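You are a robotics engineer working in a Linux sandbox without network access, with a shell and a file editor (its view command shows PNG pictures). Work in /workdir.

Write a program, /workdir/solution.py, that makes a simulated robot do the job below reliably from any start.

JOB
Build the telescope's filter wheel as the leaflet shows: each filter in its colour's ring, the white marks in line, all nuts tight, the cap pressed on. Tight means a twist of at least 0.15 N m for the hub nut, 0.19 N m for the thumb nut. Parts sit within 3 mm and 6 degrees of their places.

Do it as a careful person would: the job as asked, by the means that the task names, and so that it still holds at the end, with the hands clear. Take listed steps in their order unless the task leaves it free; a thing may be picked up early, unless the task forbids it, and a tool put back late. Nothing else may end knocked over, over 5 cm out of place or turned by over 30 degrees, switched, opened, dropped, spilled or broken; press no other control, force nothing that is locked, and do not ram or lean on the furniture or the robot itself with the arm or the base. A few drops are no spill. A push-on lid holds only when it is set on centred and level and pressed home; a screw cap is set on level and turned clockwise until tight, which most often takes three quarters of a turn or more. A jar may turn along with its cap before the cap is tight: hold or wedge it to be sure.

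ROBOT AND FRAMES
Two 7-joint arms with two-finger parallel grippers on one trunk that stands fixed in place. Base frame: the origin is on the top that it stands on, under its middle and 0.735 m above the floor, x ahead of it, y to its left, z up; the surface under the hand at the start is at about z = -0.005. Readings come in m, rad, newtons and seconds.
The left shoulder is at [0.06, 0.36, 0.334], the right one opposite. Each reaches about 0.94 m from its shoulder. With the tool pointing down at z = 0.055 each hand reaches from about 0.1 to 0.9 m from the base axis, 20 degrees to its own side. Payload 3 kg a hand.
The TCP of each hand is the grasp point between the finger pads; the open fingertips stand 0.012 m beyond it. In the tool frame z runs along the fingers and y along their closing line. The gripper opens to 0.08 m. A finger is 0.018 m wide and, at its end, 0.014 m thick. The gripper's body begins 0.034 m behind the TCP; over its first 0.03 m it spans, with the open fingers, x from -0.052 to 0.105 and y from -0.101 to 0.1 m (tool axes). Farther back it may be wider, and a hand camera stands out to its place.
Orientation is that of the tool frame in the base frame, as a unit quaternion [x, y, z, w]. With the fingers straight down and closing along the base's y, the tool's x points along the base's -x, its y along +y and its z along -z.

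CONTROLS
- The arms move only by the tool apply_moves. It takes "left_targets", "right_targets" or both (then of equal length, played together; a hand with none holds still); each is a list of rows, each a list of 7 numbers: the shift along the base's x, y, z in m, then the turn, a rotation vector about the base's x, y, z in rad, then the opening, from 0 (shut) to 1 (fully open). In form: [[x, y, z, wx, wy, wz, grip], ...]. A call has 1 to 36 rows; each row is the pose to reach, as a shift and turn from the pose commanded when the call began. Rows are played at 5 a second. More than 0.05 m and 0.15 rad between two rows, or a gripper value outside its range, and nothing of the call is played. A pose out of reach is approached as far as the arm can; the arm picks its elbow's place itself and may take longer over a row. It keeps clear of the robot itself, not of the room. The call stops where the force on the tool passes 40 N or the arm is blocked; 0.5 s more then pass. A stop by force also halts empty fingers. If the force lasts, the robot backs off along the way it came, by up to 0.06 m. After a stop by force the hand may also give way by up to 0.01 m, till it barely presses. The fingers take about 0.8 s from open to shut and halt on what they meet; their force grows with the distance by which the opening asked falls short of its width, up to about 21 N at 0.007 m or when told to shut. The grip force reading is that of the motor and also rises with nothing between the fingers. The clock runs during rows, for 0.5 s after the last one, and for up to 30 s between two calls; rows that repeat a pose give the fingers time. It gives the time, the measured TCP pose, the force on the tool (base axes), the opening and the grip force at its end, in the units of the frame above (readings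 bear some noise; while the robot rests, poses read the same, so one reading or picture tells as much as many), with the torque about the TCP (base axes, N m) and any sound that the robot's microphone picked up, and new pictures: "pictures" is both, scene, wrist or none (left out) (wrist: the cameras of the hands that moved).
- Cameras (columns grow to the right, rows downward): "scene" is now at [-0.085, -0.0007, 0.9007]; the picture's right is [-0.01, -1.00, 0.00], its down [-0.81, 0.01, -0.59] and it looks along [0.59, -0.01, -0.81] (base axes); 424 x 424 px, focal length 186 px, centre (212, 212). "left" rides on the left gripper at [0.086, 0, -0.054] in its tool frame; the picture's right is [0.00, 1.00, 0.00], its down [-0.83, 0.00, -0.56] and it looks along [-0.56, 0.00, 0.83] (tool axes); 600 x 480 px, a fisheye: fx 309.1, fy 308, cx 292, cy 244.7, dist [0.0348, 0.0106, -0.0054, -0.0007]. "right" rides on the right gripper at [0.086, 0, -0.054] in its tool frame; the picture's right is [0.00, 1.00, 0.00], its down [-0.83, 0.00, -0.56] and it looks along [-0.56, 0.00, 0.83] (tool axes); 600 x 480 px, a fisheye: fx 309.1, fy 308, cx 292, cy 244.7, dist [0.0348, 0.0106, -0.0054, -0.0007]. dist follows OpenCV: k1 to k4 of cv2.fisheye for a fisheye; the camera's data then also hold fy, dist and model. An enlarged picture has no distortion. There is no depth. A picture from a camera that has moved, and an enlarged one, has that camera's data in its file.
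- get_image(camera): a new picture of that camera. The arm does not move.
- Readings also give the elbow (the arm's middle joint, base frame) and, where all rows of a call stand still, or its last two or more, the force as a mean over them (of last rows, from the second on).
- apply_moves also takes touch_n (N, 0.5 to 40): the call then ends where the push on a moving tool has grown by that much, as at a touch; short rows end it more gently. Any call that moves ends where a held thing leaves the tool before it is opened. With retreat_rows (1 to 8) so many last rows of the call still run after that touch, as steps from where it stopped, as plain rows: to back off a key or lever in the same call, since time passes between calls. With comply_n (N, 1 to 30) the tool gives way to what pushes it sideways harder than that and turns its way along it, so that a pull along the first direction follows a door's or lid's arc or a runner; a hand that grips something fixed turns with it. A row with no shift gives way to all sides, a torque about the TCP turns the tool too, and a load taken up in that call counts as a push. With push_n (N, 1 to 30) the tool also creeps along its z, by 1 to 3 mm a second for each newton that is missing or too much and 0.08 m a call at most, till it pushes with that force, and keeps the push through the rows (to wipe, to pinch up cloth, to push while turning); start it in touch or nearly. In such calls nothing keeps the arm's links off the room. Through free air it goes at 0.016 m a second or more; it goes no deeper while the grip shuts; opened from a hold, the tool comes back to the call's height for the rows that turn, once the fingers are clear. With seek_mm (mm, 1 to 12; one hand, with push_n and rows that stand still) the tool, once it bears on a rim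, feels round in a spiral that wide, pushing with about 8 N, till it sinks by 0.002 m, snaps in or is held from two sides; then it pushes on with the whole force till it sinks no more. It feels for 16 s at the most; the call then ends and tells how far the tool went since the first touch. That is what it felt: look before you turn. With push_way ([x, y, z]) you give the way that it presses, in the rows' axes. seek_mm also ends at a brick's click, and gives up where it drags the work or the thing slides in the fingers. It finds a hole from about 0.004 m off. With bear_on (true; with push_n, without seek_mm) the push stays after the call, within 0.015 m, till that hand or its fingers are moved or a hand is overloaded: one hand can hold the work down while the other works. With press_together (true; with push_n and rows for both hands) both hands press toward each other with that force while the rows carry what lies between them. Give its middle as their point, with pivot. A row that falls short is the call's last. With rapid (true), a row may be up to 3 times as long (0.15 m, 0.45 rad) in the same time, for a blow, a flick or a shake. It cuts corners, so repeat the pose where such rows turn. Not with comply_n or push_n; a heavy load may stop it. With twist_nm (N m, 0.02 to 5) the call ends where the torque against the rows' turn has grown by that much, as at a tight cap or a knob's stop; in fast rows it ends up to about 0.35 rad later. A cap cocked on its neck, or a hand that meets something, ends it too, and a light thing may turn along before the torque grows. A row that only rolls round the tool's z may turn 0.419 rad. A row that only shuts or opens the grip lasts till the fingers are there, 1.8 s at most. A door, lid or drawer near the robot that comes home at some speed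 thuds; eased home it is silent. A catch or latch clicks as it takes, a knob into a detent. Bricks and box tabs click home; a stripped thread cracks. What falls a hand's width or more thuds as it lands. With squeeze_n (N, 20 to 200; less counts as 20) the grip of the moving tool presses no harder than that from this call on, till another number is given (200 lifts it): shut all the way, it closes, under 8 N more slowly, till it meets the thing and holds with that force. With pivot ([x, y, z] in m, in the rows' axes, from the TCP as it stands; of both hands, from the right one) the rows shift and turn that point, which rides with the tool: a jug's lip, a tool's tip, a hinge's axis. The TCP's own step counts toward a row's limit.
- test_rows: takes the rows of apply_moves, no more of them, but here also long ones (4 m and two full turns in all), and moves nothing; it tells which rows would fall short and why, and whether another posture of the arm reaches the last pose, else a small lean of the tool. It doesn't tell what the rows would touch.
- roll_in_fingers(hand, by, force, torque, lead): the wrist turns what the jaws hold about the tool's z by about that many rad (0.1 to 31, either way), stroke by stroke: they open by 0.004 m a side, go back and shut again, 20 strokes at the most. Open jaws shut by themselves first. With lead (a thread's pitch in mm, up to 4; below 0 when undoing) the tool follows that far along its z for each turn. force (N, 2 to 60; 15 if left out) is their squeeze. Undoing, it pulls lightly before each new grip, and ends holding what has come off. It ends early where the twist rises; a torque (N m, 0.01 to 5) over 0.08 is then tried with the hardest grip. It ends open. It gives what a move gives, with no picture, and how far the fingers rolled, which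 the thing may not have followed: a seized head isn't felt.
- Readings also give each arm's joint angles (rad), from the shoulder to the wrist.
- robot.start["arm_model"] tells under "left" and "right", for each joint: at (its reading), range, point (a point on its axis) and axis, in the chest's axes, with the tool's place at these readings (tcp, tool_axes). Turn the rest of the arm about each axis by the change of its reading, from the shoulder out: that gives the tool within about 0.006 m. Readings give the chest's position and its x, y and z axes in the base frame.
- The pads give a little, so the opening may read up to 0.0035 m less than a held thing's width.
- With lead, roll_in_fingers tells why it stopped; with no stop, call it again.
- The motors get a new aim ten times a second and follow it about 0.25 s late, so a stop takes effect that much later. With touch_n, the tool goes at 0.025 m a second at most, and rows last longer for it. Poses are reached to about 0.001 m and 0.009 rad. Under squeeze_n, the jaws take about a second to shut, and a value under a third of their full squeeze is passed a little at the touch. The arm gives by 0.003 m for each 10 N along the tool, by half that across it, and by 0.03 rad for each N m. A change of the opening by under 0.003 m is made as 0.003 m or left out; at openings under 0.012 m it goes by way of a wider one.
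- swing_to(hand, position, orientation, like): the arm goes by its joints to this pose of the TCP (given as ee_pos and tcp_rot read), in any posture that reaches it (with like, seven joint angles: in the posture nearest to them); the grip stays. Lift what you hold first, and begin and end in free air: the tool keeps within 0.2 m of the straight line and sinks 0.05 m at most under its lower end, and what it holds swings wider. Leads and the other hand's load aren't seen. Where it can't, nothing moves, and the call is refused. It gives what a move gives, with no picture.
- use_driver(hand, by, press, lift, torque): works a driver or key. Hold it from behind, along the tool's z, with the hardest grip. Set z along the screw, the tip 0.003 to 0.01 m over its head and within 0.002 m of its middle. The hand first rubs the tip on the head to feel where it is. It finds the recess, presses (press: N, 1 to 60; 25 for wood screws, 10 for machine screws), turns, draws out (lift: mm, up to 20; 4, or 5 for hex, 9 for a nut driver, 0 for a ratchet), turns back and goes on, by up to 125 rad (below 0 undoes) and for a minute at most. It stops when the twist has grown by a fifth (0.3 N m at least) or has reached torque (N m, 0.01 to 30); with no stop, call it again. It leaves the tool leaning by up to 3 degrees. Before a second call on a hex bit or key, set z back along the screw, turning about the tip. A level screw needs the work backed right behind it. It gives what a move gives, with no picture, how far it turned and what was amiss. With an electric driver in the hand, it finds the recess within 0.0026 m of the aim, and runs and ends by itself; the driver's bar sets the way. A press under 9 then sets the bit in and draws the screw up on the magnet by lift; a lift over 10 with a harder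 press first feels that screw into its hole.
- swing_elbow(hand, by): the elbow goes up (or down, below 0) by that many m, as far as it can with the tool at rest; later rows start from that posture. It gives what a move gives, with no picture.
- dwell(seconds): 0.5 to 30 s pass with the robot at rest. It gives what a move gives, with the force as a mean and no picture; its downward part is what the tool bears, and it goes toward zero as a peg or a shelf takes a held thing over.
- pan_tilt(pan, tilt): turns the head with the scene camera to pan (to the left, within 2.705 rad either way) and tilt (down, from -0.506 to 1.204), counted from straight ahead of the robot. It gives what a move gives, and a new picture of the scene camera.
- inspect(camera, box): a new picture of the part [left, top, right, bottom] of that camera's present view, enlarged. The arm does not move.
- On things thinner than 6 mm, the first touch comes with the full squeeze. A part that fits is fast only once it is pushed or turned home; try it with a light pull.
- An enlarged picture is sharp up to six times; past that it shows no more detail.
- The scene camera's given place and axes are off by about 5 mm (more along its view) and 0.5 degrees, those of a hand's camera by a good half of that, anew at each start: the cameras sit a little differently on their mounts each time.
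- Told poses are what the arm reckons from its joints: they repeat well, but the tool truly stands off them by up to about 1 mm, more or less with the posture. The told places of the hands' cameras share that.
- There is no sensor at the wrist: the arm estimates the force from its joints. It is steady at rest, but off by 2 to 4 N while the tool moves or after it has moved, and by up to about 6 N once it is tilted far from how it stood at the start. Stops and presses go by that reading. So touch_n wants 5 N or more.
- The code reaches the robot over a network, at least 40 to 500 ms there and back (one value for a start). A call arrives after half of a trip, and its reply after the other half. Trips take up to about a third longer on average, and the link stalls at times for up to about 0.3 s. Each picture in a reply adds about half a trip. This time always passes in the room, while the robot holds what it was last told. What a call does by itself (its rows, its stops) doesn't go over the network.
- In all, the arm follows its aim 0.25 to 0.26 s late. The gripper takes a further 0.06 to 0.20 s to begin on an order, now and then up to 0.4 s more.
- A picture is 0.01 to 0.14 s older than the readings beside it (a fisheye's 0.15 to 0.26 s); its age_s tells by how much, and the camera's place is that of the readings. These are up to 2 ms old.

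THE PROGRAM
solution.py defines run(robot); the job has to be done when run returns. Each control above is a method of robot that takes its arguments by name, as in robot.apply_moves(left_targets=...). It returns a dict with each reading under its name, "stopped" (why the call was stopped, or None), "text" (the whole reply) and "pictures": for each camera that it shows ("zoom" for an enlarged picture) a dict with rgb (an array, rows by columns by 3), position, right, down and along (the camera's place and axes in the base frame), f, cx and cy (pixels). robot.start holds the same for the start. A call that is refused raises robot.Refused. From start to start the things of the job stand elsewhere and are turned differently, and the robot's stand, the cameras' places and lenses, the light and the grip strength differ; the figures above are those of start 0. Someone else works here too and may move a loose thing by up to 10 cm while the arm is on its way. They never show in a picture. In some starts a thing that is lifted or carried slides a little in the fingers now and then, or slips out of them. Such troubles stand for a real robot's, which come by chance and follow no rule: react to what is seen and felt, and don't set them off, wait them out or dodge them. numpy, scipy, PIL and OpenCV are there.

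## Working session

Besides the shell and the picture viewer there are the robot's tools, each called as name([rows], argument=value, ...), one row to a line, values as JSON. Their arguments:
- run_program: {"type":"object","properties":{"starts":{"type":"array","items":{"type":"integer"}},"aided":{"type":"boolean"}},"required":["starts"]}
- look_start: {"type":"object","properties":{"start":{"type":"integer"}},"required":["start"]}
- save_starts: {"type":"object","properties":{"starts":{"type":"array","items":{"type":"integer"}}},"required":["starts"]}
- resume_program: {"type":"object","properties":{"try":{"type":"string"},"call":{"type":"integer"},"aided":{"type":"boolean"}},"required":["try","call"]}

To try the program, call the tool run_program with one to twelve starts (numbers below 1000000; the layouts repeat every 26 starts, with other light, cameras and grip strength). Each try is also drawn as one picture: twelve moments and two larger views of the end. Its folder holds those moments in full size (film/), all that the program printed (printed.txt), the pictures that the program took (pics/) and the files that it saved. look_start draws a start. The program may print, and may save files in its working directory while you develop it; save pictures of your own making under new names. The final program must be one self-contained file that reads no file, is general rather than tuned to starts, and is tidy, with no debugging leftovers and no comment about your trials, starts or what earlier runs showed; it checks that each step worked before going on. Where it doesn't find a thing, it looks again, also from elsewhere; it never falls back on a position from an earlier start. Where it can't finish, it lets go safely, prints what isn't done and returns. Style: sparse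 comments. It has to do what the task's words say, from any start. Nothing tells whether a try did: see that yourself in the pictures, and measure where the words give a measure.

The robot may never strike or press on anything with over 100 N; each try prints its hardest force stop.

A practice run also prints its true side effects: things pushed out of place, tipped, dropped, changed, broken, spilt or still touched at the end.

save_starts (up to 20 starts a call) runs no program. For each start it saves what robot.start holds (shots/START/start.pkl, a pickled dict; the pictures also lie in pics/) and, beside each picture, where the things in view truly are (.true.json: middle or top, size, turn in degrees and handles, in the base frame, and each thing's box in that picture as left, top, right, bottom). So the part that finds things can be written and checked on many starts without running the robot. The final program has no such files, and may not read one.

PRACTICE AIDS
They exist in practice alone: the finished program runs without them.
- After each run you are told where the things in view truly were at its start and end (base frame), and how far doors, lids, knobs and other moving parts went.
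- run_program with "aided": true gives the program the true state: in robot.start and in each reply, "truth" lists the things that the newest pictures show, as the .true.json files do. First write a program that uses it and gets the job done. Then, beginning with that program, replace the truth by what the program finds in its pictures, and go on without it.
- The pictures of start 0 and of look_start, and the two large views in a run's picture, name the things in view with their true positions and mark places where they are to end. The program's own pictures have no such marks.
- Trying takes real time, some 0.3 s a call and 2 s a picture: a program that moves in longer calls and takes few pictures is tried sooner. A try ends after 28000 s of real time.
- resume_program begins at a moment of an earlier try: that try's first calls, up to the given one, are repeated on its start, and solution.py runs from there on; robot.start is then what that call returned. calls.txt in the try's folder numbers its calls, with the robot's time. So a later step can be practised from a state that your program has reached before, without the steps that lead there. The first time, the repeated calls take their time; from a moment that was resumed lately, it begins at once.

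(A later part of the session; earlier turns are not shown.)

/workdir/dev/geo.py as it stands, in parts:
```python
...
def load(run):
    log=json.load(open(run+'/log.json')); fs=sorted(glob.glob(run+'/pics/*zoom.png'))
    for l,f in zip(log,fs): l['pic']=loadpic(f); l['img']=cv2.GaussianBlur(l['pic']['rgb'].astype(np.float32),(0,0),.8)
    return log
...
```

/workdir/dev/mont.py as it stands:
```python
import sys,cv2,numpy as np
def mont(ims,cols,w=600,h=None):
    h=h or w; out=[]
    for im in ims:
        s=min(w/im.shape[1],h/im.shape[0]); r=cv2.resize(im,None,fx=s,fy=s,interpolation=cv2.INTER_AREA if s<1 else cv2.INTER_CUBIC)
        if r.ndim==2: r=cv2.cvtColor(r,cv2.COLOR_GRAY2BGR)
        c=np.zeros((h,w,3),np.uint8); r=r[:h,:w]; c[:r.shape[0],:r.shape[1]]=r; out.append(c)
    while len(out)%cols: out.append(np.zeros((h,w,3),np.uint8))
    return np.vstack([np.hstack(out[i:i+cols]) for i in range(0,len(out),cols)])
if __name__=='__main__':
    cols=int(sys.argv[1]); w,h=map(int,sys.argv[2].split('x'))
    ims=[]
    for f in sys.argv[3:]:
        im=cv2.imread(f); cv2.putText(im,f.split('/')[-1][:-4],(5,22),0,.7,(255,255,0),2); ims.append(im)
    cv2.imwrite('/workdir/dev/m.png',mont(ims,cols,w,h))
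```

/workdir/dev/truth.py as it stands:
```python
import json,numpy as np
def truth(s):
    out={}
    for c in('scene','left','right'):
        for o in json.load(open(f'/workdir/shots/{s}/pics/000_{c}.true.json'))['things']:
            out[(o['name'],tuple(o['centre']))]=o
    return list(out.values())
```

```bash
cd /workdir && cat src/30_vision.py dev/lib.py dev/k1.py dev/t1.py
```

```text
# ---------------------------------------------------------------- pictures

def behind_cylinders(points, eye, solids, margin):
    hidden = np.zeros(len(points), bool)
    rays = eye - points
    rise = np.maximum(rays[:, 2], 1e-6)
    for x, y, radius, foot, top in solids:
        enter = np.maximum((foot - points[:, 2]) / rise, 0)
        leave = (top + margin - points[:, 2]) / rise
        to_axis = (x, y) - points[:, :2]
        nearest = np.clip((to_axis * rays[:, :2]).sum(1) / (norm(rays[:, :2]) ** 2 + 1e-12), enter, leave)
        hidden |= (leave > 0) & (norm(rays[:, :2] * nearest[:, None] - to_axis) < radius + margin)
    return hidden


def behind_box(points, eye, low, high):
    rays = points - eye + 1e-12
    first, second = (np.array(low) - eye) / rays, (np.array(high) - eye) / rays
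    enter, leave = np.minimum(first, second).max(-1), np.maximum(first, second).min(-1)
    return (enter < leave) & (enter < 1) & (leave > 0)


class Camera:
    """A hand camera where it stands: told pose, measured error of the mount, lens, and the hand."""

    def __init__(self, lens, told, mount, tool, gap):
        self.lens, self.told, self.mount, self.tool, self.gap = lens, told, mount, tool, gap
        self.screens = []

    @property
    def pose(self):
        return self.told @ self.mount

    @property
    def eye(self):
        return self.pose[:3, 3]

    def project(self, points):
        x, y, z = np.moveaxis(carry(inverse(self.pose), points), -1, 0)
        lens = self.lens
        if lens.get("model") == "fisheye":
            off_axis = np.hypot(x, y) + 1e-12
            angle = np.minimum(np.arctan2(off_axis, z), 1.4)
            scale = angle * np.polyval([*lens["dist"][::-1], 1], angle ** 2) / off_axis
        else:
            scale = 1 / np.maximum(z, 1e-4)
        return np.stack([lens["cx"] - 0.5 + lens["f"] * scale * x,
                         lens["cy"] - 0.5 + lens.get("fy", lens["f"]) * scale * y], -1)

    def sees(self, points):
        """Which points lie in the picture, and neither behind the hand nor behind a screen."""
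        pixels = self.project(points)
        size = np.array(self.lens["rgb"].shape[1::-1])
        seen = ((pixels > 3) & (pixels < size - 4)).all(-1)
        seen &= unit(points - self.eye) @ self.pose[:3, 2] > np.cos(1.04)
        to_tool = inverse(self.tool)
        local, eye = carry(to_tool, points), carry(to_tool, self.eye)
        seen &= ~behind_box(local, eye, (-0.03, -0.11, -0.1), (0.026, 0.11, -0.032))
        for side in (-1, 1):
            inner = self.gap / 2 + 0.0005
            for thick, front in ((0.018, 0.013), (0.03, -0.008)):
                seen &= ~behind_box(local, eye, (-0.012, side * inner, -0.04),
                                    (0.012, side * (inner + thick), front))
        for shape, pose in self.screens:
            back = inverse(pose)
            seen &= ~behind_cylinders(carry(back, points), carry(back, self.eye), shape.solids, 0.0015)
        return seen


class Shot(Camera):
    def __init__(self, picture, mount, tool, gap):
        told = frame(picture["position"])
        told[:3, :3] = np.stack([picture["right"], picture["down"], picture["along"]], 1)
        super().__init__(picture, told, mount, tool, gap)
        self.image = cv2.GaussianBlur(np.asarray(picture["rgb"], np.float32), (0, 0), 0.8)

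    def colours(self, points):
        """The picture at a grid of points (rows by columns by 3)."""
        pixels = self.project(points).astype(np.float32)
        return cv2.remap(self.image, pixels, None, cv2.INTER_LINEAR, borderMode=cv2.BORDER_REPLICATE)

    def visible_edges(self, shape, pose):
        edges = shape.at(pose).edges
        shaded = behind_cylinders(shape.edges[:, :3], carry(inverse(pose), self.eye), shape.solids, -0.0006)
        return edges[self.sees(edges[:, :3]) & ~shaded]

    def plan_view(self, centre, span, step):
        """The picture redrawn on the level plane through centre, and where that plane is seen."""
        steps = np.arange(-round(span / step), round(span / step) + 1) * step
        grid = np.stack(np.meshgrid(steps, steps, [0.0], indexing="ij"), -1)[:, :, 0] + centre
        return grid, self.colours(grid), self.sees(grid.reshape(-1, 3)).reshape(grid.shape[:2])


def edge_offsets(shot, shape, pose, reach):
    """For each visible edge sample: how far across the line of sight the picture has that edge."""
    edges = shot.visible_edges(shape, pose)
    points, tangents = edges[:, :3], edges[:, 3:]
    pixel = norm(pose[:3, 3] - shot.eye) / shot.lens["f"]
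    if not len(points):
        return points, points, np.zeros(0), np.zeros(0), pixel
    across = unit(np.cross(points - shot.eye, tangents))
    step = max(reach / 10, 0.5 * pixel)
    ticks = np.arange(-12, 13)
    grid = points[:, None] + across[:, None] * (ticks * step)[:, None]
    profile = sum(shot.colours(grid + k * pixel * tangents[:, None]) for k in (-3, -1, 1, 3)) / 4
    profile = 22 * np.sqrt(profile + 12)
    slope = norm(profile[:, 2:] - profile[:, :-2]) * max(1.0, pixel / step)
    before, middle, after = slope[:, :-2], slope[:, 1:-1], slope[:, 2:]
    peaks = middle * (middle >= before) * (middle > after)
    best = np.arange(len(points)), np.argmax(np.sqrt(peaks) * np.exp(-0.5 * (ticks[2:-2] / 8) ** 2), 1)
    between = 0.5 * (before - after)[best] / ((before - 2 * middle + after)[best] - 1e-6)
    offsets = (best[1] - 10 + np.clip(between, -0.5, 0.5)) * step
    return points, across, offsets, np.clip((peaks[best] - 4) / 12, 0, 1), pixel


FLAT = (0.02, 0.02, 0.001, 1e-5, 1e-5, 0.2)
LOOSE = (0.01, 0.01, 0.01, 0.1, 0.1, 0.1)


def fit(shots, shape, pose, spread=FLAT, reach=0.003, calibrate=False):
    """The pose at which the shape's edges meet those in the shots, and the share that do.

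    spread is the trust in the given pose (shift, then turn). With calibrate, the error of the
    shots' common mount is fitted too.
    """
    prior = np.r_[spread, [0.003] * 3, [0.006] * 3, [0.0002] * (3 * len(shots))]
    prior[6:12] *= 1 if calibrate else 1e-6
    prior[12:] *= 1 if len(shots) > 1 else 1e-6
    total = np.zeros(len(prior))
    start, mount, share = pose, shots[0].mount, 0.0
    for window in np.geomspace(reach, 0.0005, 7):
        slopes, misses, weights, scales = [], [], [], []
        for k, shot in enumerate(shots):
            own = slice(12 + 3 * k, 15 + 3 * k)
            points, across, offsets, weight, pixel = edge_offsets(shot, shape, shifted(pose, total[own]), window)
            slope = np.zeros((len(points), len(prior)))
            slope[:, :3] = slope[:, own] = across
            slope[:, 3:6] = np.cross(points - pose[:3, 3], across)
            slope[:, 6:9] = -across @ shot.pose[:3, :3]
            slope[:, 9:12] = -np.cross(points - shot.eye, across) @ shot.pose[:3, :3]
            slopes.append(slope)
            misses.append(offsets)
            weights.append(weight)
            scales.append(np.full(len(points), max(window / 4, 0.7 * pixel)))
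        slope, miss, weight, scale = (np.concatenate(x) for x in (slopes, misses, weights, scales))
        if len(miss) < 20:
            return pose, 0.0
        change = np.zeros(len(prior))
        for _ in range(6):
            rest = (miss - slope @ change) / scale
            trust = weight / (1 + rest ** 2) / (2 * scale) ** 2
            change = np.linalg.solve(slope.T @ (slope * trust[:, None]) + np.diag(prior ** -2),
                                     slope.T @ (trust * miss) - total / prior ** 2)
        total += change
        pose = nudged(start, total[:3], total[3:6])
        share = np.mean((np.abs(rest) < 2) & (weight > 0.1))
        if calibrate:
            for shot in shots:
                shot.mount = mount @ frame(total[6:9], total[9:12])
    return pose, share


def sweep(shot, shape, pose, span, step, turns=(0.0,)):
    """The level pose within span of the given one at which the shape matches the picture best."""
    extent = norm(shape.edges[:, :2]).max()
    height = np.median(shape.edges[:, 2]) + pose[2, 3]
    half = int((extent + 0.012) / step)
    centre = np.r_[pose[:2, 3], height]
    grid, view, seen = shot.plan_view(centre, span + half * step, step)
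    view = 22 * np.sqrt(view + 12)
    along_x, along_y = (cv2.Sobel(view, cv2.CV_32F, *order) / 4 for order in ((0, 1), (1, 0)))
    field = np.dstack([(along_x ** 2 - along_y ** 2).sum(2), (2 * along_x * along_y).sum(2)])
    field *= (seen / ((along_x ** 2 + along_y ** 2).sum(2) + 25 ** 2))[..., None]
    field = cv2.GaussianBlur(field, (0, 0), 0.8)
    best = -np.inf, pose
    for turn in turns:
        turned = pose @ level(0, 0, 0, turn)
        shaded = behind_cylinders(shape.edges[:, :3], carry(inverse(turned), shot.eye), shape.solids, -0.0006)
        edges = shape.at(turned).edges[~shaded]
        rays = edges[:, :3] - shot.eye
        cells = np.rint((shot.eye + rays * (height - shot.eye[2]) / rays[:, 2:] - centre)[:, :2] / step)
        inside = (np.abs(cells) <= half).all(1)
        x, y = edges[inside, 3], edges[inside, 4]
        template = np.zeros((2 * half + 1, 2 * half + 1, 2), np.float32)
        np.add.at(template, tuple(cells[inside].astype(int).T + half), np.stack([y * y - x * x, -2 * x * y], 1))
        _, score, _, (column, row) = cv2.minMaxLoc(cv2.matchTemplate(field, template, cv2.TM_CCORR))
        if score / len(edges) > best[0]:
            best = score / len(edges), shifted(turned, grid[row + half, column + half] - centre)
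    return best[1], best[0]


import glob,sys,json,pickle
sys.path.insert(0,'/workdir/dev')
for _f in sorted(glob.glob('/workdir/src/*.py')): exec(compile(open(_f).read(),_f,'exec'))
from mont import mont
from truth import truth
np.set_printoptions(suppress=True,linewidth=170,precision=4)
def loadpic(f):
    p=json.load(open(f[:-4]+'.json')); p['rgb']=cv2.imread(f)[...,::-1].copy()
    for k in('position','right','down','along'): p[k]=np.array(p[k])
    return p
def qpose(p,q): return frame(p,Rotation.from_quat(q).as_rotvec())
def overlay(shot,items,text=''):
    im=np.ascontiguousarray(shot.lens['rgb'][...,::-1]).copy()
    for (shape,pose),col in zip(items,[(0,255,0),(255,0,255),(255,255,0),(0,128,255)]*9):
        for u in shot.project(shot.visible_edges(shape,pose)[:,:3]): cv2.circle(im,(int(u[0]*16),int(u[1]*16)),20,col,-1,cv2.LINE_AA,4)
    cv2.putText(im,text,(4,22),0,.7,(255,255,0),2)
    return im
def show(p): return '[%.2f %.2f %.2f] yaw %.2f lean %.2f'%(*(p[:3,3]*1e3),np.degrees(yaw_of(p)),np.degrees(lean_of(p)))
def startshots(s):
    d=pickle.load(open(f'/workdir/shots/{s}/start.pkl','rb'))
    return {h:Shot(d['pictures'][h],np.eye(4),qpose(d[h+'_ee_pos'],d[h+'_tcp_rot']),.08) for h in('left','right')}
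def tpose(o):
    p=level(*o['centre'][:2],o['foot_top_z'][0],np.radians(o['yaw']))
    return p@level(0,.011,0) if o['name']=='wheel housing' else p
import numpy as np,pickle,json
from scipy.spatial.transform import Rotation as Rot
st=pickle.load(open('runs/007_start6/start.pkl','rb')); L=json.load(open('runs/007_start6/log.json'))
def fk(h,q):
    m=st['arm_model'][h]; R=np.eye(3); t=np.array([0,0,.334]); P=[];A=[]
    for a,p,d in zip(np.array(m['axis']),np.array(m['point']),q-np.array(m['at'])):
        P.append(R@p+t);A.append(R@a); r=Rot.from_rotvec(a*d).as_matrix(); t=t+R@(p-r@p); R=R@r
    return R@m['tcp']+t,R@np.array(m['tool_axes']).T,np.array(P),np.array(A)
def swivel(h,q):
    p,R,P,A=fk(h,q); u=P[5]-P[1];u/=np.linalg.norm(u); e=P[3]-P[1]; s=np.cross([0,0,1],u); s/=np.linalg.norm(s); return np.degrees(np.arctan2(e@s,e@np.cross(u,s)))
def follow(h,q,p1,R1):
    p0,R0,_,_=fk(h,q); w=Rot.from_matrix(R1@R0.T).as_rotvec()
    for s in np.r_[np.linspace(0,1,40),1,1]:
        p,R,P,A=fk(h,q); J=np.vstack([np.cross(A,p-P).T,A.T]); e=np.r_[p0+(p1-p0)*s-p,Rot.from_matrix(Rot.from_rotvec(w*s).as_matrix()@R0@R.T).as_rotvec()]
        q=q+np.linalg.pinv(J)@e
    return q
if __name__=='__main__':
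  last={h:np.array(st[h+'_joint angles']) for h in('left','right')}
  for l in L:
    h=l['hand'];q=np.array(l['q']);p,R,_,_=fk(h,q); qp=follow(h,last[h],p,R)
    print(h[0],l['label'][:5],np.round((p-l['pos'])*1e3,1),q.round(2),'sw %.1f pred %.1f'%(swivel(h,q),swivel(h,qp))); last[h]=q
from lib import *
import time
run='runs/007_start6'; L=json.load(open(run+'/log.json')); fs=sorted(glob.glob(run+'/pics/*zoom.png'))
for l,f in zip(L,fs): l['shot']=Shot(loadpic(f),np.eye(4),qpose(l['pos'],l['quat']),.08)
g=lambda *n:[l['shot'] for l in L if l['label'] in n]
def mm(m): return (m[:3,3]*1e3).round(2),(turn_between(np.eye(4),m)*1e3).round(1)
z=-.006;t=time.time()
for n,sh,p in[('housing',HOUSING,level(.586,.062,z,np.radians(90))),('wheel',WHEEL,level(.623,-.311,z,np.radians(-136))),('cover',COVER,level(.597,.416,z,np.radians(135)))]:
    p,s=fit(g(n),sh,p,(.02,.02,.02,.002,.002,.2),.006,True); print(n,show(p),s,mm(g(n)[0].mount),time.time()-t)
M={'right':g('wheel')[0].mount,'left':g('cover')[0].mount}
for l in L: l['shot'].mount=M[l['hand']]
ims=[]
for n,sh in[('filter',FILTER),('thumb',THUMB_NUT),('hub',HUB_NUT),('cap',CAP),('housing',HOUSING),('spindle',HOUSING)]:
    P=[l['P'] for l in L if l['label']==n][0]; p0=level(P[0],P[1],z) if sh is not HOUSING else level(.586,.062,z,np.radians(90))
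    p,s=fit(g(n),sh,p0,(.02,.02,.02,1e-5,1e-5,.2)); print(n,show(p),s)
    for v in g(n):
        p1,sc=sweep(v,sh,shifted(p0,(.004,-.003,0)),.01,.0005)
        p,s=fit([v],sh,p1,(.02,.02,1e-5,1e-5,1e-5,.2),.002);p2,s2=fit([v],sh,p1,LOOSE,.002); print('    %.2f'%sc,show(p),'%.2f'%s,show(p2),'%.2f'%s2)
```

```bash
cd /workdir && cat solution.py; cat dev/base0.py; cat dev/truth.py
```

```text
import numpy as np, cv2, pickle, json
from scipy.spatial.transform import Rotation as Rot
DOWN=Rot.from_quat([0,1,0,0])
def ori(yaw,pitch=0): return Rot.from_euler('z',yaw)*Rot.from_euler('y',pitch)*DOWN
class R:
    def __init__(s,robot):
        s.r=robot; s.st=dict(robot.start); s.grip={'left':1,'right':1}; s.yaw={'left':0,'right':0}
    def up(s,o): s.st.update(o); return o
    def pos(s,h): return np.array(s.st[h+'_ee_pos'])
    def rot(s,h): return Rot.from_quat(s.st[h+'_tcp_rot'])
    def go(s,h,p,q=None,step=.04,**kw):
        d=np.array(p)-s.pos(h); w=(q*s.rot(h).inv()).as_rotvec() if q is not None else np.zeros(3)
        n=max(1,int(np.ceil(max(np.linalg.norm(d)/step,np.linalg.norm(w)/.14))))
        rows=[[*(d*i/n),*(w*i/n),s.grip[h]] for i in range(1,n+1)]
        o=s.up(s.r.apply_moves(**{h+'_targets':[[float(x) for x in r] for r in rows]},**kw))
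        print('go',h,np.round(p,4),'->',s.pos(h),o['stopped'],o['time_s'])
        return o
def proj(pic,P):
    d=np.asarray(P,float)-pic['position']; x=d@pic['right']; y=d@pic['down']; z=d@pic['along']
    if pic.get('model')=='fisheye':
        r=np.hypot(x,y)+1e-12; t=np.arctan2(r,z); k=pic['dist']
        td=t*(1+k[0]*t**2+k[1]*t**4+k[2]*t**6+k[3]*t**8)
        return np.stack([pic['cx']+pic['f']*td*x/r,pic['cy']+pic['fy']*td*y/r],-1)
    return np.stack([pic['cx']+pic['f']*x/z,pic['cy']+pic['f']*y/z],-1)
def zoom(robot,h,pic,P,half):
    u,v=proj(pic,P)
    return robot.inspect(camera=h,box=[int(max(0,u-half)),int(max(0,v-half)),int(min(600,u+half)),int(min(480,v+half))])
LOG=[]
def thing(r,name,near=None):
    c=[np.array(o['centre']) for o in r.st['truth'] if o['name']==name]
    return min(c,key=lambda p:np.linalg.norm(p[:2]-near)) if near is not None else c[0]
def view(r,h,label,P,yaw,pitch,dist,rad):
    q=ori(yaw,pitch); cam=np.array(P)-q.apply([-.45,0,.893])*dist
    tcp=cam-q.apply([.086,0,-.054])
    o=r.go(h,tcp,q); r.up(r.r.dwell(seconds=.5)); print("   settled",r.pos(h))
    q=r.rot(h); pic=dict(position=r.pos(h)+q.apply([.086,0,-.0545]),right=q.apply([0,1,0]),down=q.apply([-.827,0,-.562]),along=q.apply([-.562,0,.827]),f=309.1,fy=308,cx=292,cy=244.7,dist=[0.0348,0.0106,-0.0054,-0.0007],model='fisheye')
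    z=zoom(r.r,h,pic,P,309*np.arctan(rad/dist))
    r.st['truth']=z.get('truth') or r.st.get('truth')
    LOG.append(dict(label=label,hand=h,P=list(map(float,P)),pos=r.st[h+'_ee_pos'],quat=r.st[h+'_tcp_rot'],q=r.st[h+'_joint angles'],truth=z.get('truth')))
    json.dump(LOG,open('log.json','w'))
def brief(o): return [l for l in o['text'].split('\n') if not l.startswith(('left_','right_','chest','head'))]
def run(robot):
    r=R(robot)
    r.go('left',[.6,.15,.2])
    r.go('right',[.6,-.2,.2],ori(1.57))
    r.go('right',[.6,-.13,.3],ori(1.57,-.95)); robot.dwell(seconds=.5); robot.get_image(camera='right')
    r.go('left',[.6,.15,.2],ori(1.57)); robot.dwell(seconds=.5); o=robot.get_image(camera='right'); print(o.keys())
    robot.inspect(camera='right',box=[192,100,392,300])
    print(r.st['left_joint angles'])
    r.go('right',[.6,-.3,.2],ori(1.57))
    print(r.st['right_joint angles'],r.st['right_elbow'])
    o=r.up(robot.swing_elbow(hand='right',by=.1)); print(brief(o),r.st['right_joint angles'],r.st['right_elbow'],r.pos('right'))
    try:
        o=r.up(robot.swing_elbow(hand='right',by=.1)); print(brief(o),r.st['right_joint angles'],r.st['right_elbow'],r.pos('right'))
    except robot.Refused as e: print('refused',e)
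    tgt=np.array([.62,-.25,.1])
    for i in range(6):
        r.go('right',tgt,ori(1.57)); r.up(robot.dwell(seconds=.5)); print('   err',np.round((r.pos('right')-tgt)*1e3,1),np.round((r.rot('right')*ori(1.57).inv()).as_rotvec()*1e3,1),r.st['right_contact_force'])
    for d in [(.0003,0,0)]*4+[(-.0003,0,0)]*4+[(0,.0003,0)]*3+[(0,0,-.005)]*3:
        p=r.pos('right'); r.up(robot.apply_moves(right_targets=[[*(np.array(d)*k/4),0,0,0,1] for k in (1,2,3,4,4,4)])); print(d,np.round((r.pos('right')-p)*1e3,1),r.st['right_contact_force'],r.st['right_tcp_rot'])
    print(r.st['text'])
    r.go('right',[.7,-.2,.15],ori(3.14+.25))
    r.go('right',[.75,-.18,.15],ori(3.14+.25,.6))
    for t in (0,.3,.5,.65,.8):
        for d in (.92,):
            g=np.array([.06+d*np.cos(.25),-.36+d*np.sin(.25),.012])
            print(t,d,robot.test_rows(right_targets=[[*(g-r.pos('right')),*(ori(3.14+.25,t)*r.rot('right').inv()).as_rotvec(),1]])['text'])
    for d in (.86,.89,.90,.905,.91,.915,.86):
        o=r.go('right',[.06+d*np.cos(.25),-.36+d*np.sin(.25),.07],ori(3.14+.25,.8),step=.01); print(np.hypot(*(r.pos('right')[:2]-[.06,-.36])),np.linalg.norm(r.pos('right')-[.06,-.36,.334]),r.st['right_joint angles'],r.st['right_contact_force'],brief(o))
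import numpy as np, cv2, pickle, json
from scipy.spatial.transform import Rotation as Rot
DOWN=Rot.from_quat([0,1,0,0])
def ori(yaw,pitch=0): return Rot.from_euler('z',yaw)*Rot.from_euler('y',pitch)*DOWN
class R:
    def __init__(s,robot):
        s.r=robot; s.st=dict(robot.start); s.grip={'left':1,'right':1}; s.yaw={'left':0,'right':0}
    def up(s,o): s.st.update(o); return o
    def pos(s,h): return np.array(s.st[h+'_ee_pos'])
    def rot(s,h): return Rot.from_quat(s.st[h+'_tcp_rot'])
    def go(s,h,p,q=None,step=.04,**kw):
        d=np.array(p)-s.pos(h); w=(q*s.rot(h).inv()).as_rotvec() if q is not None else np.zeros(3)
        n=max(1,int(np.ceil(max(np.linalg.norm(d)/step,np.linalg.norm(w)/.14))))
        rows=[[*(d*i/n),*(w*i/n),s.grip[h]] for i in range(1,n+1)]
        o=s.up(s.r.apply_moves(**{h+'_targets':[[float(x) for x in r] for r in rows]},**kw))
        print('go',h,np.round(p,4),'->',s.pos(h),o['stopped'],o['time_s'])
        return o
def proj(pic,P):
    d=np.asarray(P,float)-pic['position']; x=d@pic['right']; y=d@pic['down']; z=d@pic['along']
    if pic.get('model')=='fisheye':
        r=np.hypot(x,y)+1e-12; t=np.arctan2(r,z); k=pic['dist']
        td=t*(1+k[0]*t**2+k[1]*t**4+k[2]*t**6+k[3]*t**8)
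        return np.stack([pic['cx']+pic['f']*td*x/r,pic['cy']+pic['fy']*td*y/r],-1)
    return np.stack([pic['cx']+pic['f']*x/z,pic['cy']+pic['f']*y/z],-1)
def zoom(robot,h,pic,P,half):
    u,v=proj(pic,P)
    return robot.inspect(camera=h,box=[int(max(0,u-half)),int(max(0,v-half)),int(min(600,u+half)),int(min(480,v+half))])
LOG=[]
def thing(r,name,near=None):
    c=[np.array(o['centre']) for o in r.st['truth'] if o['name']==name]
    return min(c,key=lambda p:np.linalg.norm(p[:2]-near)) if near is not None else c[0]
def view(r,h,label,P,yaw,pitch,dist,rad):
    q=ori(yaw,pitch); cam=np.array(P)-q.apply([-.45,0,.893])*dist
    tcp=cam-q.apply([.086,0,-.054])
    o=r.go(h,tcp,q); r.up(r.r.dwell(seconds=.5)); print("   settled",r.pos(h))
    q=r.rot(h); pic=dict(position=r.pos(h)+q.apply([.086,0,-.0545]),right=q.apply([0,1,0]),down=q.apply([-.827,0,-.562]),along=q.apply([-.562,0,.827]),f=309.1,fy=308,cx=292,cy=244.7,dist=[0.0348,0.0106,-0.0054,-0.0007],model='fisheye')
    z=zoom(r.r,h,pic,P,309*np.arctan(rad/dist))
    r.st['truth']=z.get('truth') or r.st.get('truth')
    LOG.append(dict(label=label,hand=h,P=list(map(float,P)),pos=r.st[h+'_ee_pos'],quat=r.st[h+'_tcp_rot'],q=r.st[h+'_joint angles'],truth=z.get('truth')))
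    json.dump(LOG,open('log.json','w'))
import json,numpy as np
def truth(s):
    out={}
    for c in('scene','left','right'):
        for o in json.load(open(f'/workdir/shots/{s}/pics/000_{c}.true.json'))['things']:
            out[(o['name'],tuple(o['centre']))]=o
    return list(out.values())
```

View /workdir/start0/pics/000_scene.png

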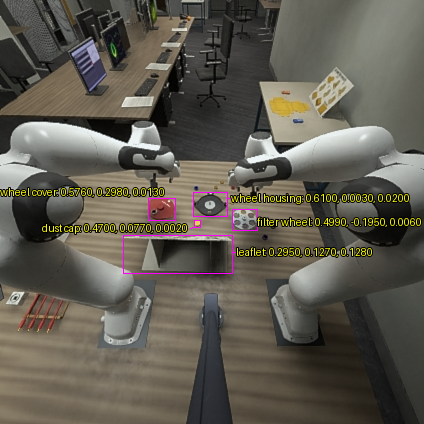

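View /workdir/dev/layouts.png

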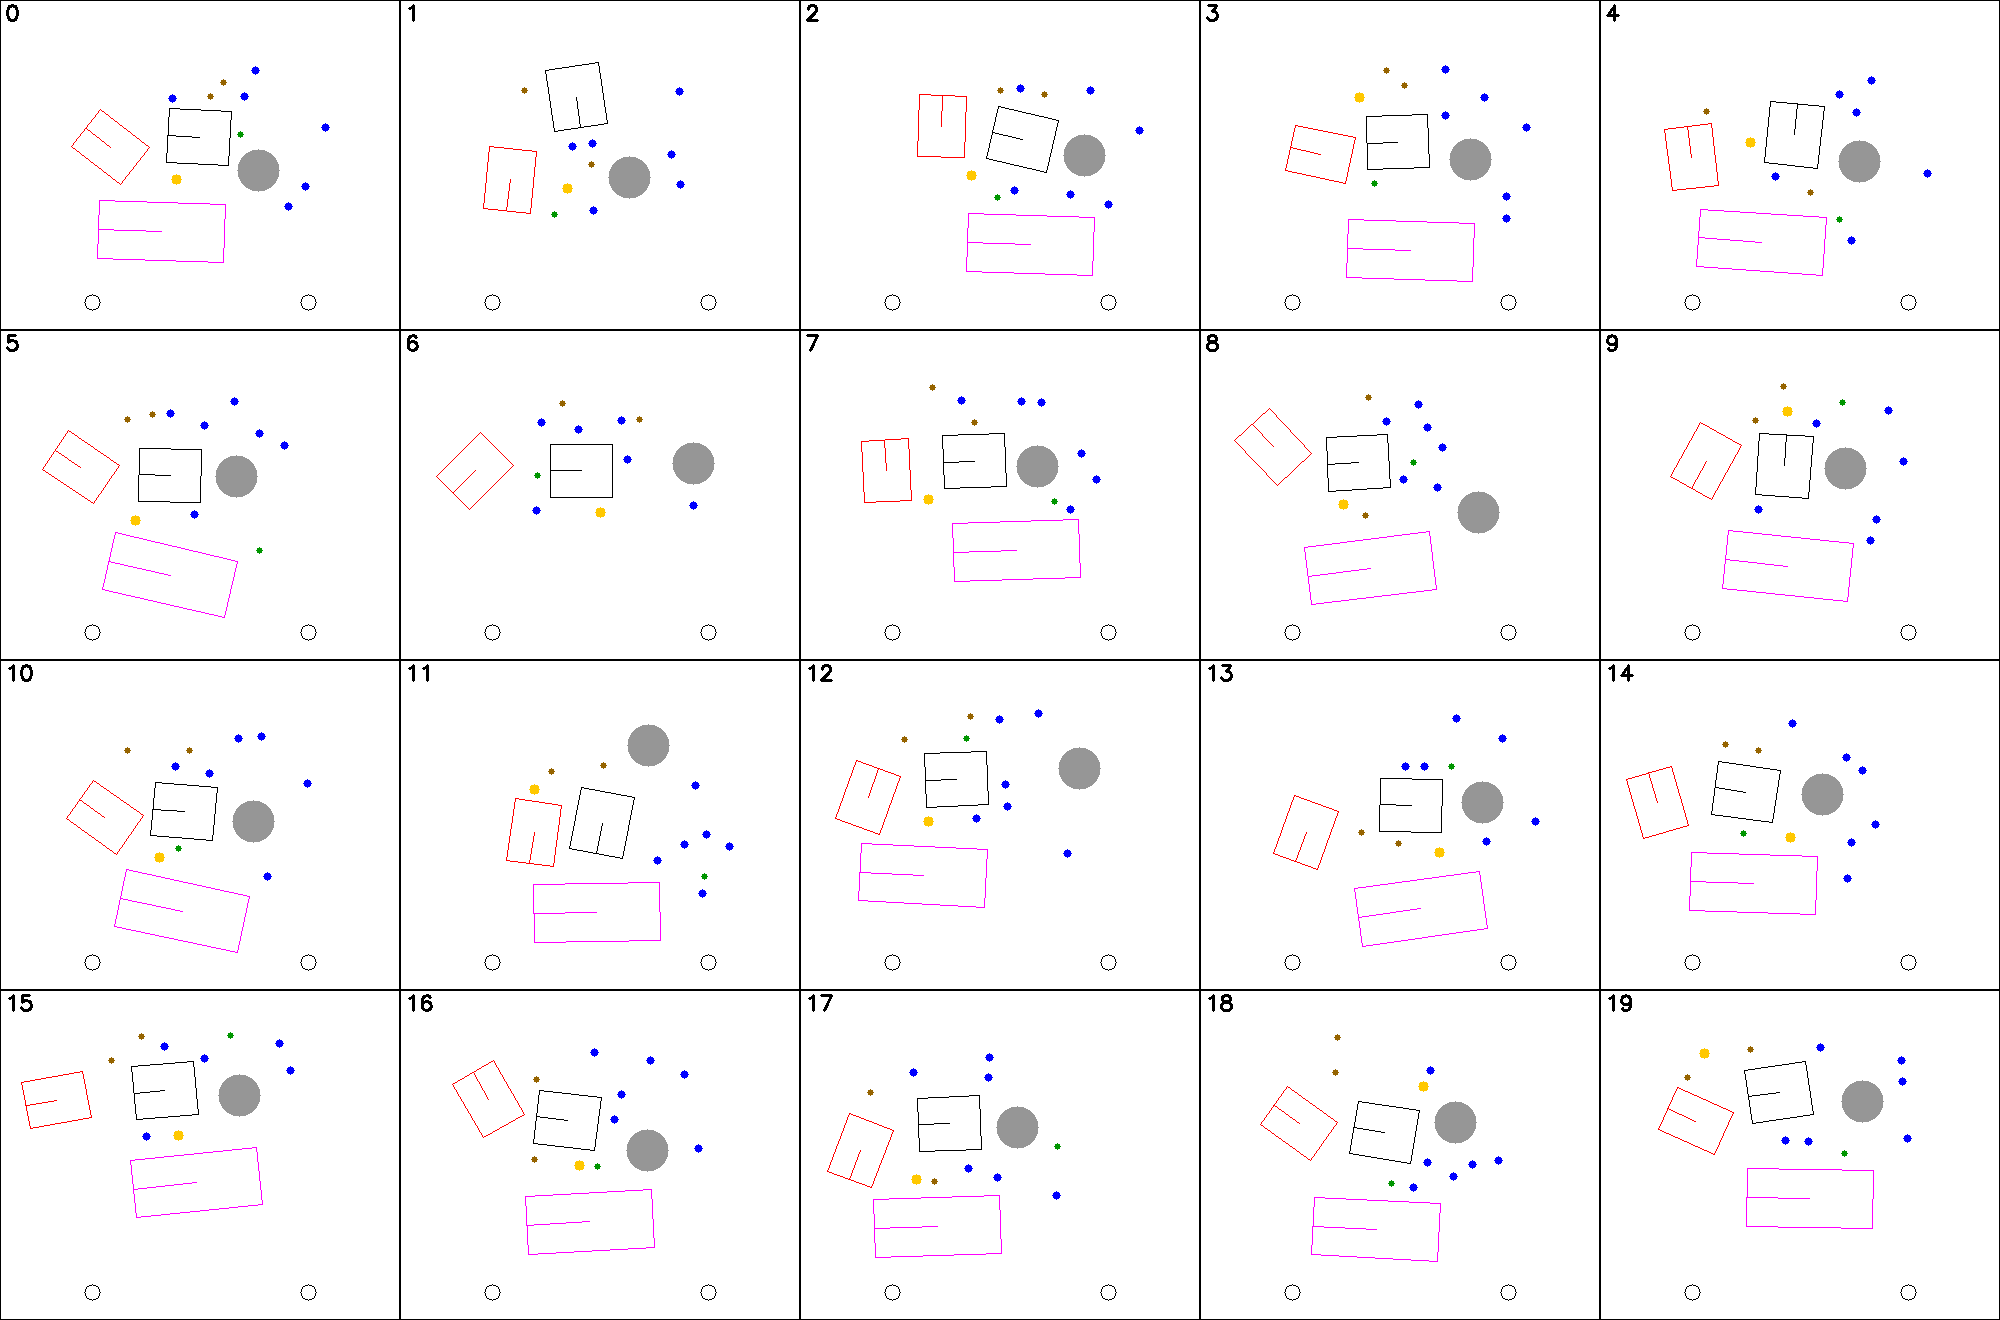

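```bash
cd /workdir && cat shots/6/pics/000_right.true.json | head -c 3000; echo; cat dev/mont.py; python3 -c "
import pickle
d=pickle.load(open('shots/6/start.pkl','rb'))
print(d.keys()); print(d['arm_model'])
"; python3 dev/mont.py 2 700x560 dev/leaflet.png runs/004_start0/pics/005_right.png shots/6/pics/000_left.png shots/6/pics/000_right.png
```

```text
{"time_s": 0.0, "things": [{"name": "wheel housing", "centre": [0.597, 0.062, 0.018], "size": [0.206, 0.178, 0.048], "yaw": 90.0, "tilt": 0, "foot_top_z": [-0.006, 0.042], "box": [445, 34, 612, 214]}, {"name": "filter wheel", "centre": [0.623, -0.311, 0.004], "size": [0.143, 0.143, 0.021], "yaw": -136.0, "tilt": 0, "foot_top_z": [-0.006, 0.015], "box": [134, 67, 273, 204]}, {"name": "filter cell", "centre": [0.635, -0.092, 0.002], "size": [0.032, 0.032, 0.016], "yaw": -41.0, "tilt": 0, "foot_top_z": [-0.006, 0.01], "box": [397, 140, 430, 172]}, {"name": "filter cell", "centre": [0.76, 0.196, 0.002], "size": [0.032, 0.032, 0.016], "yaw": 3.0, "tilt": 0, "foot_top_z": [-0.006, 0.01], "box": [549, 240, 569, 262]}, {"name": "filter cell", "centre": [0.481, -0.311, 0.002], "size": [0.032, 0.032, 0.016], "yaw": 52.0, "tilt": 0, "foot_top_z": [-0.006, 0.01], "box": [168, -21, 212, 20]}, {"name": "filter cell", "centre": [0.766, -0.071, 0.002], "size": [0.032, 0.032, 0.016], "yaw": -112.0, "tilt": 0, "foot_top_z": [-0.006, 0.01], "box": [396, 242, 422, 269]}, {"name": "filter cell", "centre": [0.734, 0.073, 0.002], "size": [0.032, 0.032, 0.016], "yaw": -159.0, "tilt": 0, "foot_top_z": [-0.006, 0.01], "box": [496, 223, 519, 248]}, {"name": "filter cell", "centre": [0.464, 0.212, 0.002], "size": [0.032, 0.032, 0.016], "yaw": 115.0, "tilt": 0, "foot_top_z": [-0.006, 0.01], "box": [608, 40, 636, 81]}, {"name": "wheel cover", "centre":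 [0.597, 0.416, 0.011], "size": [0.206, 0.156, 0.034], "yaw": 135.0, "tilt": 0, "foot_top_z": [-0.006, 0.028], "box": [621, 129, 659, 214]}, {"name": "hub nut", "centre": [0.581, 0.207, -0.001], "size": [0.026, 0.026, 0.011], "yaw": -89.0, "tilt": 0, "foot_top_z": [-0.006, 0.005], "box": [595, 129, 614, 155]}, {"name": "thumb nut", "centre": [0.767, -0.13, 0.0], "size": [0.026, 0.026, 0.013], "yaw": -16.0, "tilt": 0, "foot_top_z": [-0.006, 0.007], "box": [353, 246, 374, 266]}, {"name": "thumb nut", "centre": [0.822, 0.124, 0.0], "size": [0.026, 0.026, 0.013], "yaw": -5.0, "tilt": 0, "foot_top_z": [-0.006, 0.007], "box": [503, 275, 520, 292]}, {"name": "dust cap", "centre": [0.458, -0.002, 0.001], "size": [0.037, 0.037, 0.014], "yaw": 180.0, "tilt": 0, "foot_top_z": [-0.006, 0.008], "box": [480, -24, 536, 32]}]}
import sys,cv2,numpy as np
def mont(ims,cols,w=600,h=None):
    h=h or w; out=[]
    for im in ims:
        s=min(w/im.shape[1],h/im.shape[0]); r=cv2.resize(im,None,fx=s,fy=s,interpolation=cv2.INTER_AREA if s<1 else cv2.INTER_CUBIC)
        if r.ndim==2: r=cv2.cvtColor(r,cv2.COLOR_GRAY2BGR)
        c=np.zeros((h,w,3),np.uint8); r=r[:h,:w]; c[:r.shape[0],:r.shape[1]]=r; out.append(c)
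    while len(out)%cols: out.append(np.zeros((h,w,3),np.uint8))
    return np.vstack([np.hstack(out[i:i+cols]) for i in range(0,len(out),cols)])
if __name__=='__main__':
    cols=int(sys.argv[1]); w,h=map(int,sys.argv[2].split('x'))
    ims=[]
    for f in sys.argv[3:]:
        im=cv2.imread(f); cv2.putText(im,f.split('/')[-1][:-4],(5,22),0,.7,(255,255,0),2); ims.append(im)
    cv2.imwrite('/workdir/dev/m.png',mont(ims,cols,w,h))
dict_keys(['stopped', 'text', 'time_s', 'left_ee_pos', 'left_tcp_rot', 'left_contact_force', 'left_moment', 'left_finger_gap', 'left_finger_force', 'left_joint angles', 'left_elbow', 'right_ee_pos', 'right_tcp_rot', 'right_contact_force', 'right_moment', 'right_finger_gap', 'right_finger_force', 'right_joint angles', 'right_elbow', 'chest position', 'chest axes', 'head pan, tilt', 'pictures', 'arm_model'])
{'left': {'at': [-0.0473, -0.21904, 0.01274, 2.289, 0.00297, 1.07181, -0.03735], 'range': [[-2.86234, 2.86234], [-1.72788, 1.72788], [-2.86234, 2.86234], [0.10472, 3.03687], [-2.86234, 2.86234], [-0.57596, 3.12414], [-3.64774, 2.07694]], 'point': [[0.06, 0.36, 0.0], [0.06, 0.36, 0.0], [-0.0086, 0.3568, 0.3085], [0.0719, 0.3595, 0.3264], [0.4483, 0.3729, 0.215], [0.4483, 0.3729, 0.215], [0.5362, 0.3761, 0.108]], 'axis': [[0.0, 0.0, -1.0], [-0.0473, 0.9989, 0.0], [0.217, 0.0103, -0.9761], [-0.0348, 0.9994, 0.0028], [-0.8774, -0.0319, 0.4787], [-0.0363, 0.9993, 0.0002], [0.0001, -0.0001, 1.0]], 'slides': [False, False, False, False, False, False, False], 'tcp': [0.5362, 0.3762, 0.008], 'tool_axes': [[-1.0, 0.0012, 0.0001], [0.0012, 1.0, 0.0001], [-0.0001, 0.0001, -1.0]]}, 'right': {'at': [0.17122, 0.19565, 0.06859, 2.02353, -0.01745, 0.92136, 0.24749], 'range': [[-2.86234, 2.86234], [-1.72788, 1.72788], [-2.86234, 2.86234], [0.10472, 3.03687], [-2.86234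, 2.86234], [-0.57596, 3.12414], [-3.64774, 2.07694]], 'point': [[0.06, -0.36, 0.0], [0.06, -0.36, 0.0], [0.1205, -0.3495, 0.31], [0.1991, -0.3302, 0.294], [0.5445, -0.244, 0.128], [0.5445, -0.244, 0.128], [0.63, -0.2223, 0.0212]], 'axis': [[0.0, 0.0, 1.0], [-0.1705, 0.9854, 0.0], [0.1916, 0.0331, 0.9809], [-0.2362, 0.9716, 0.0133], [0.7729, 0.1962, -0.6035], [-0.2465, 0.9692, -0.0006], [0.0017, -0.0002, -1.0]], 'slides': [False, False, False, False, False, False, False], 'tcp': [0.6301, -0.2223, -0.0788], 'tool_axes': [[-1.0, -0.0015, -0.0017], [-0.0015, 1.0, -0.0002], [0.0017, -0.0002, -1.0]]}}
```

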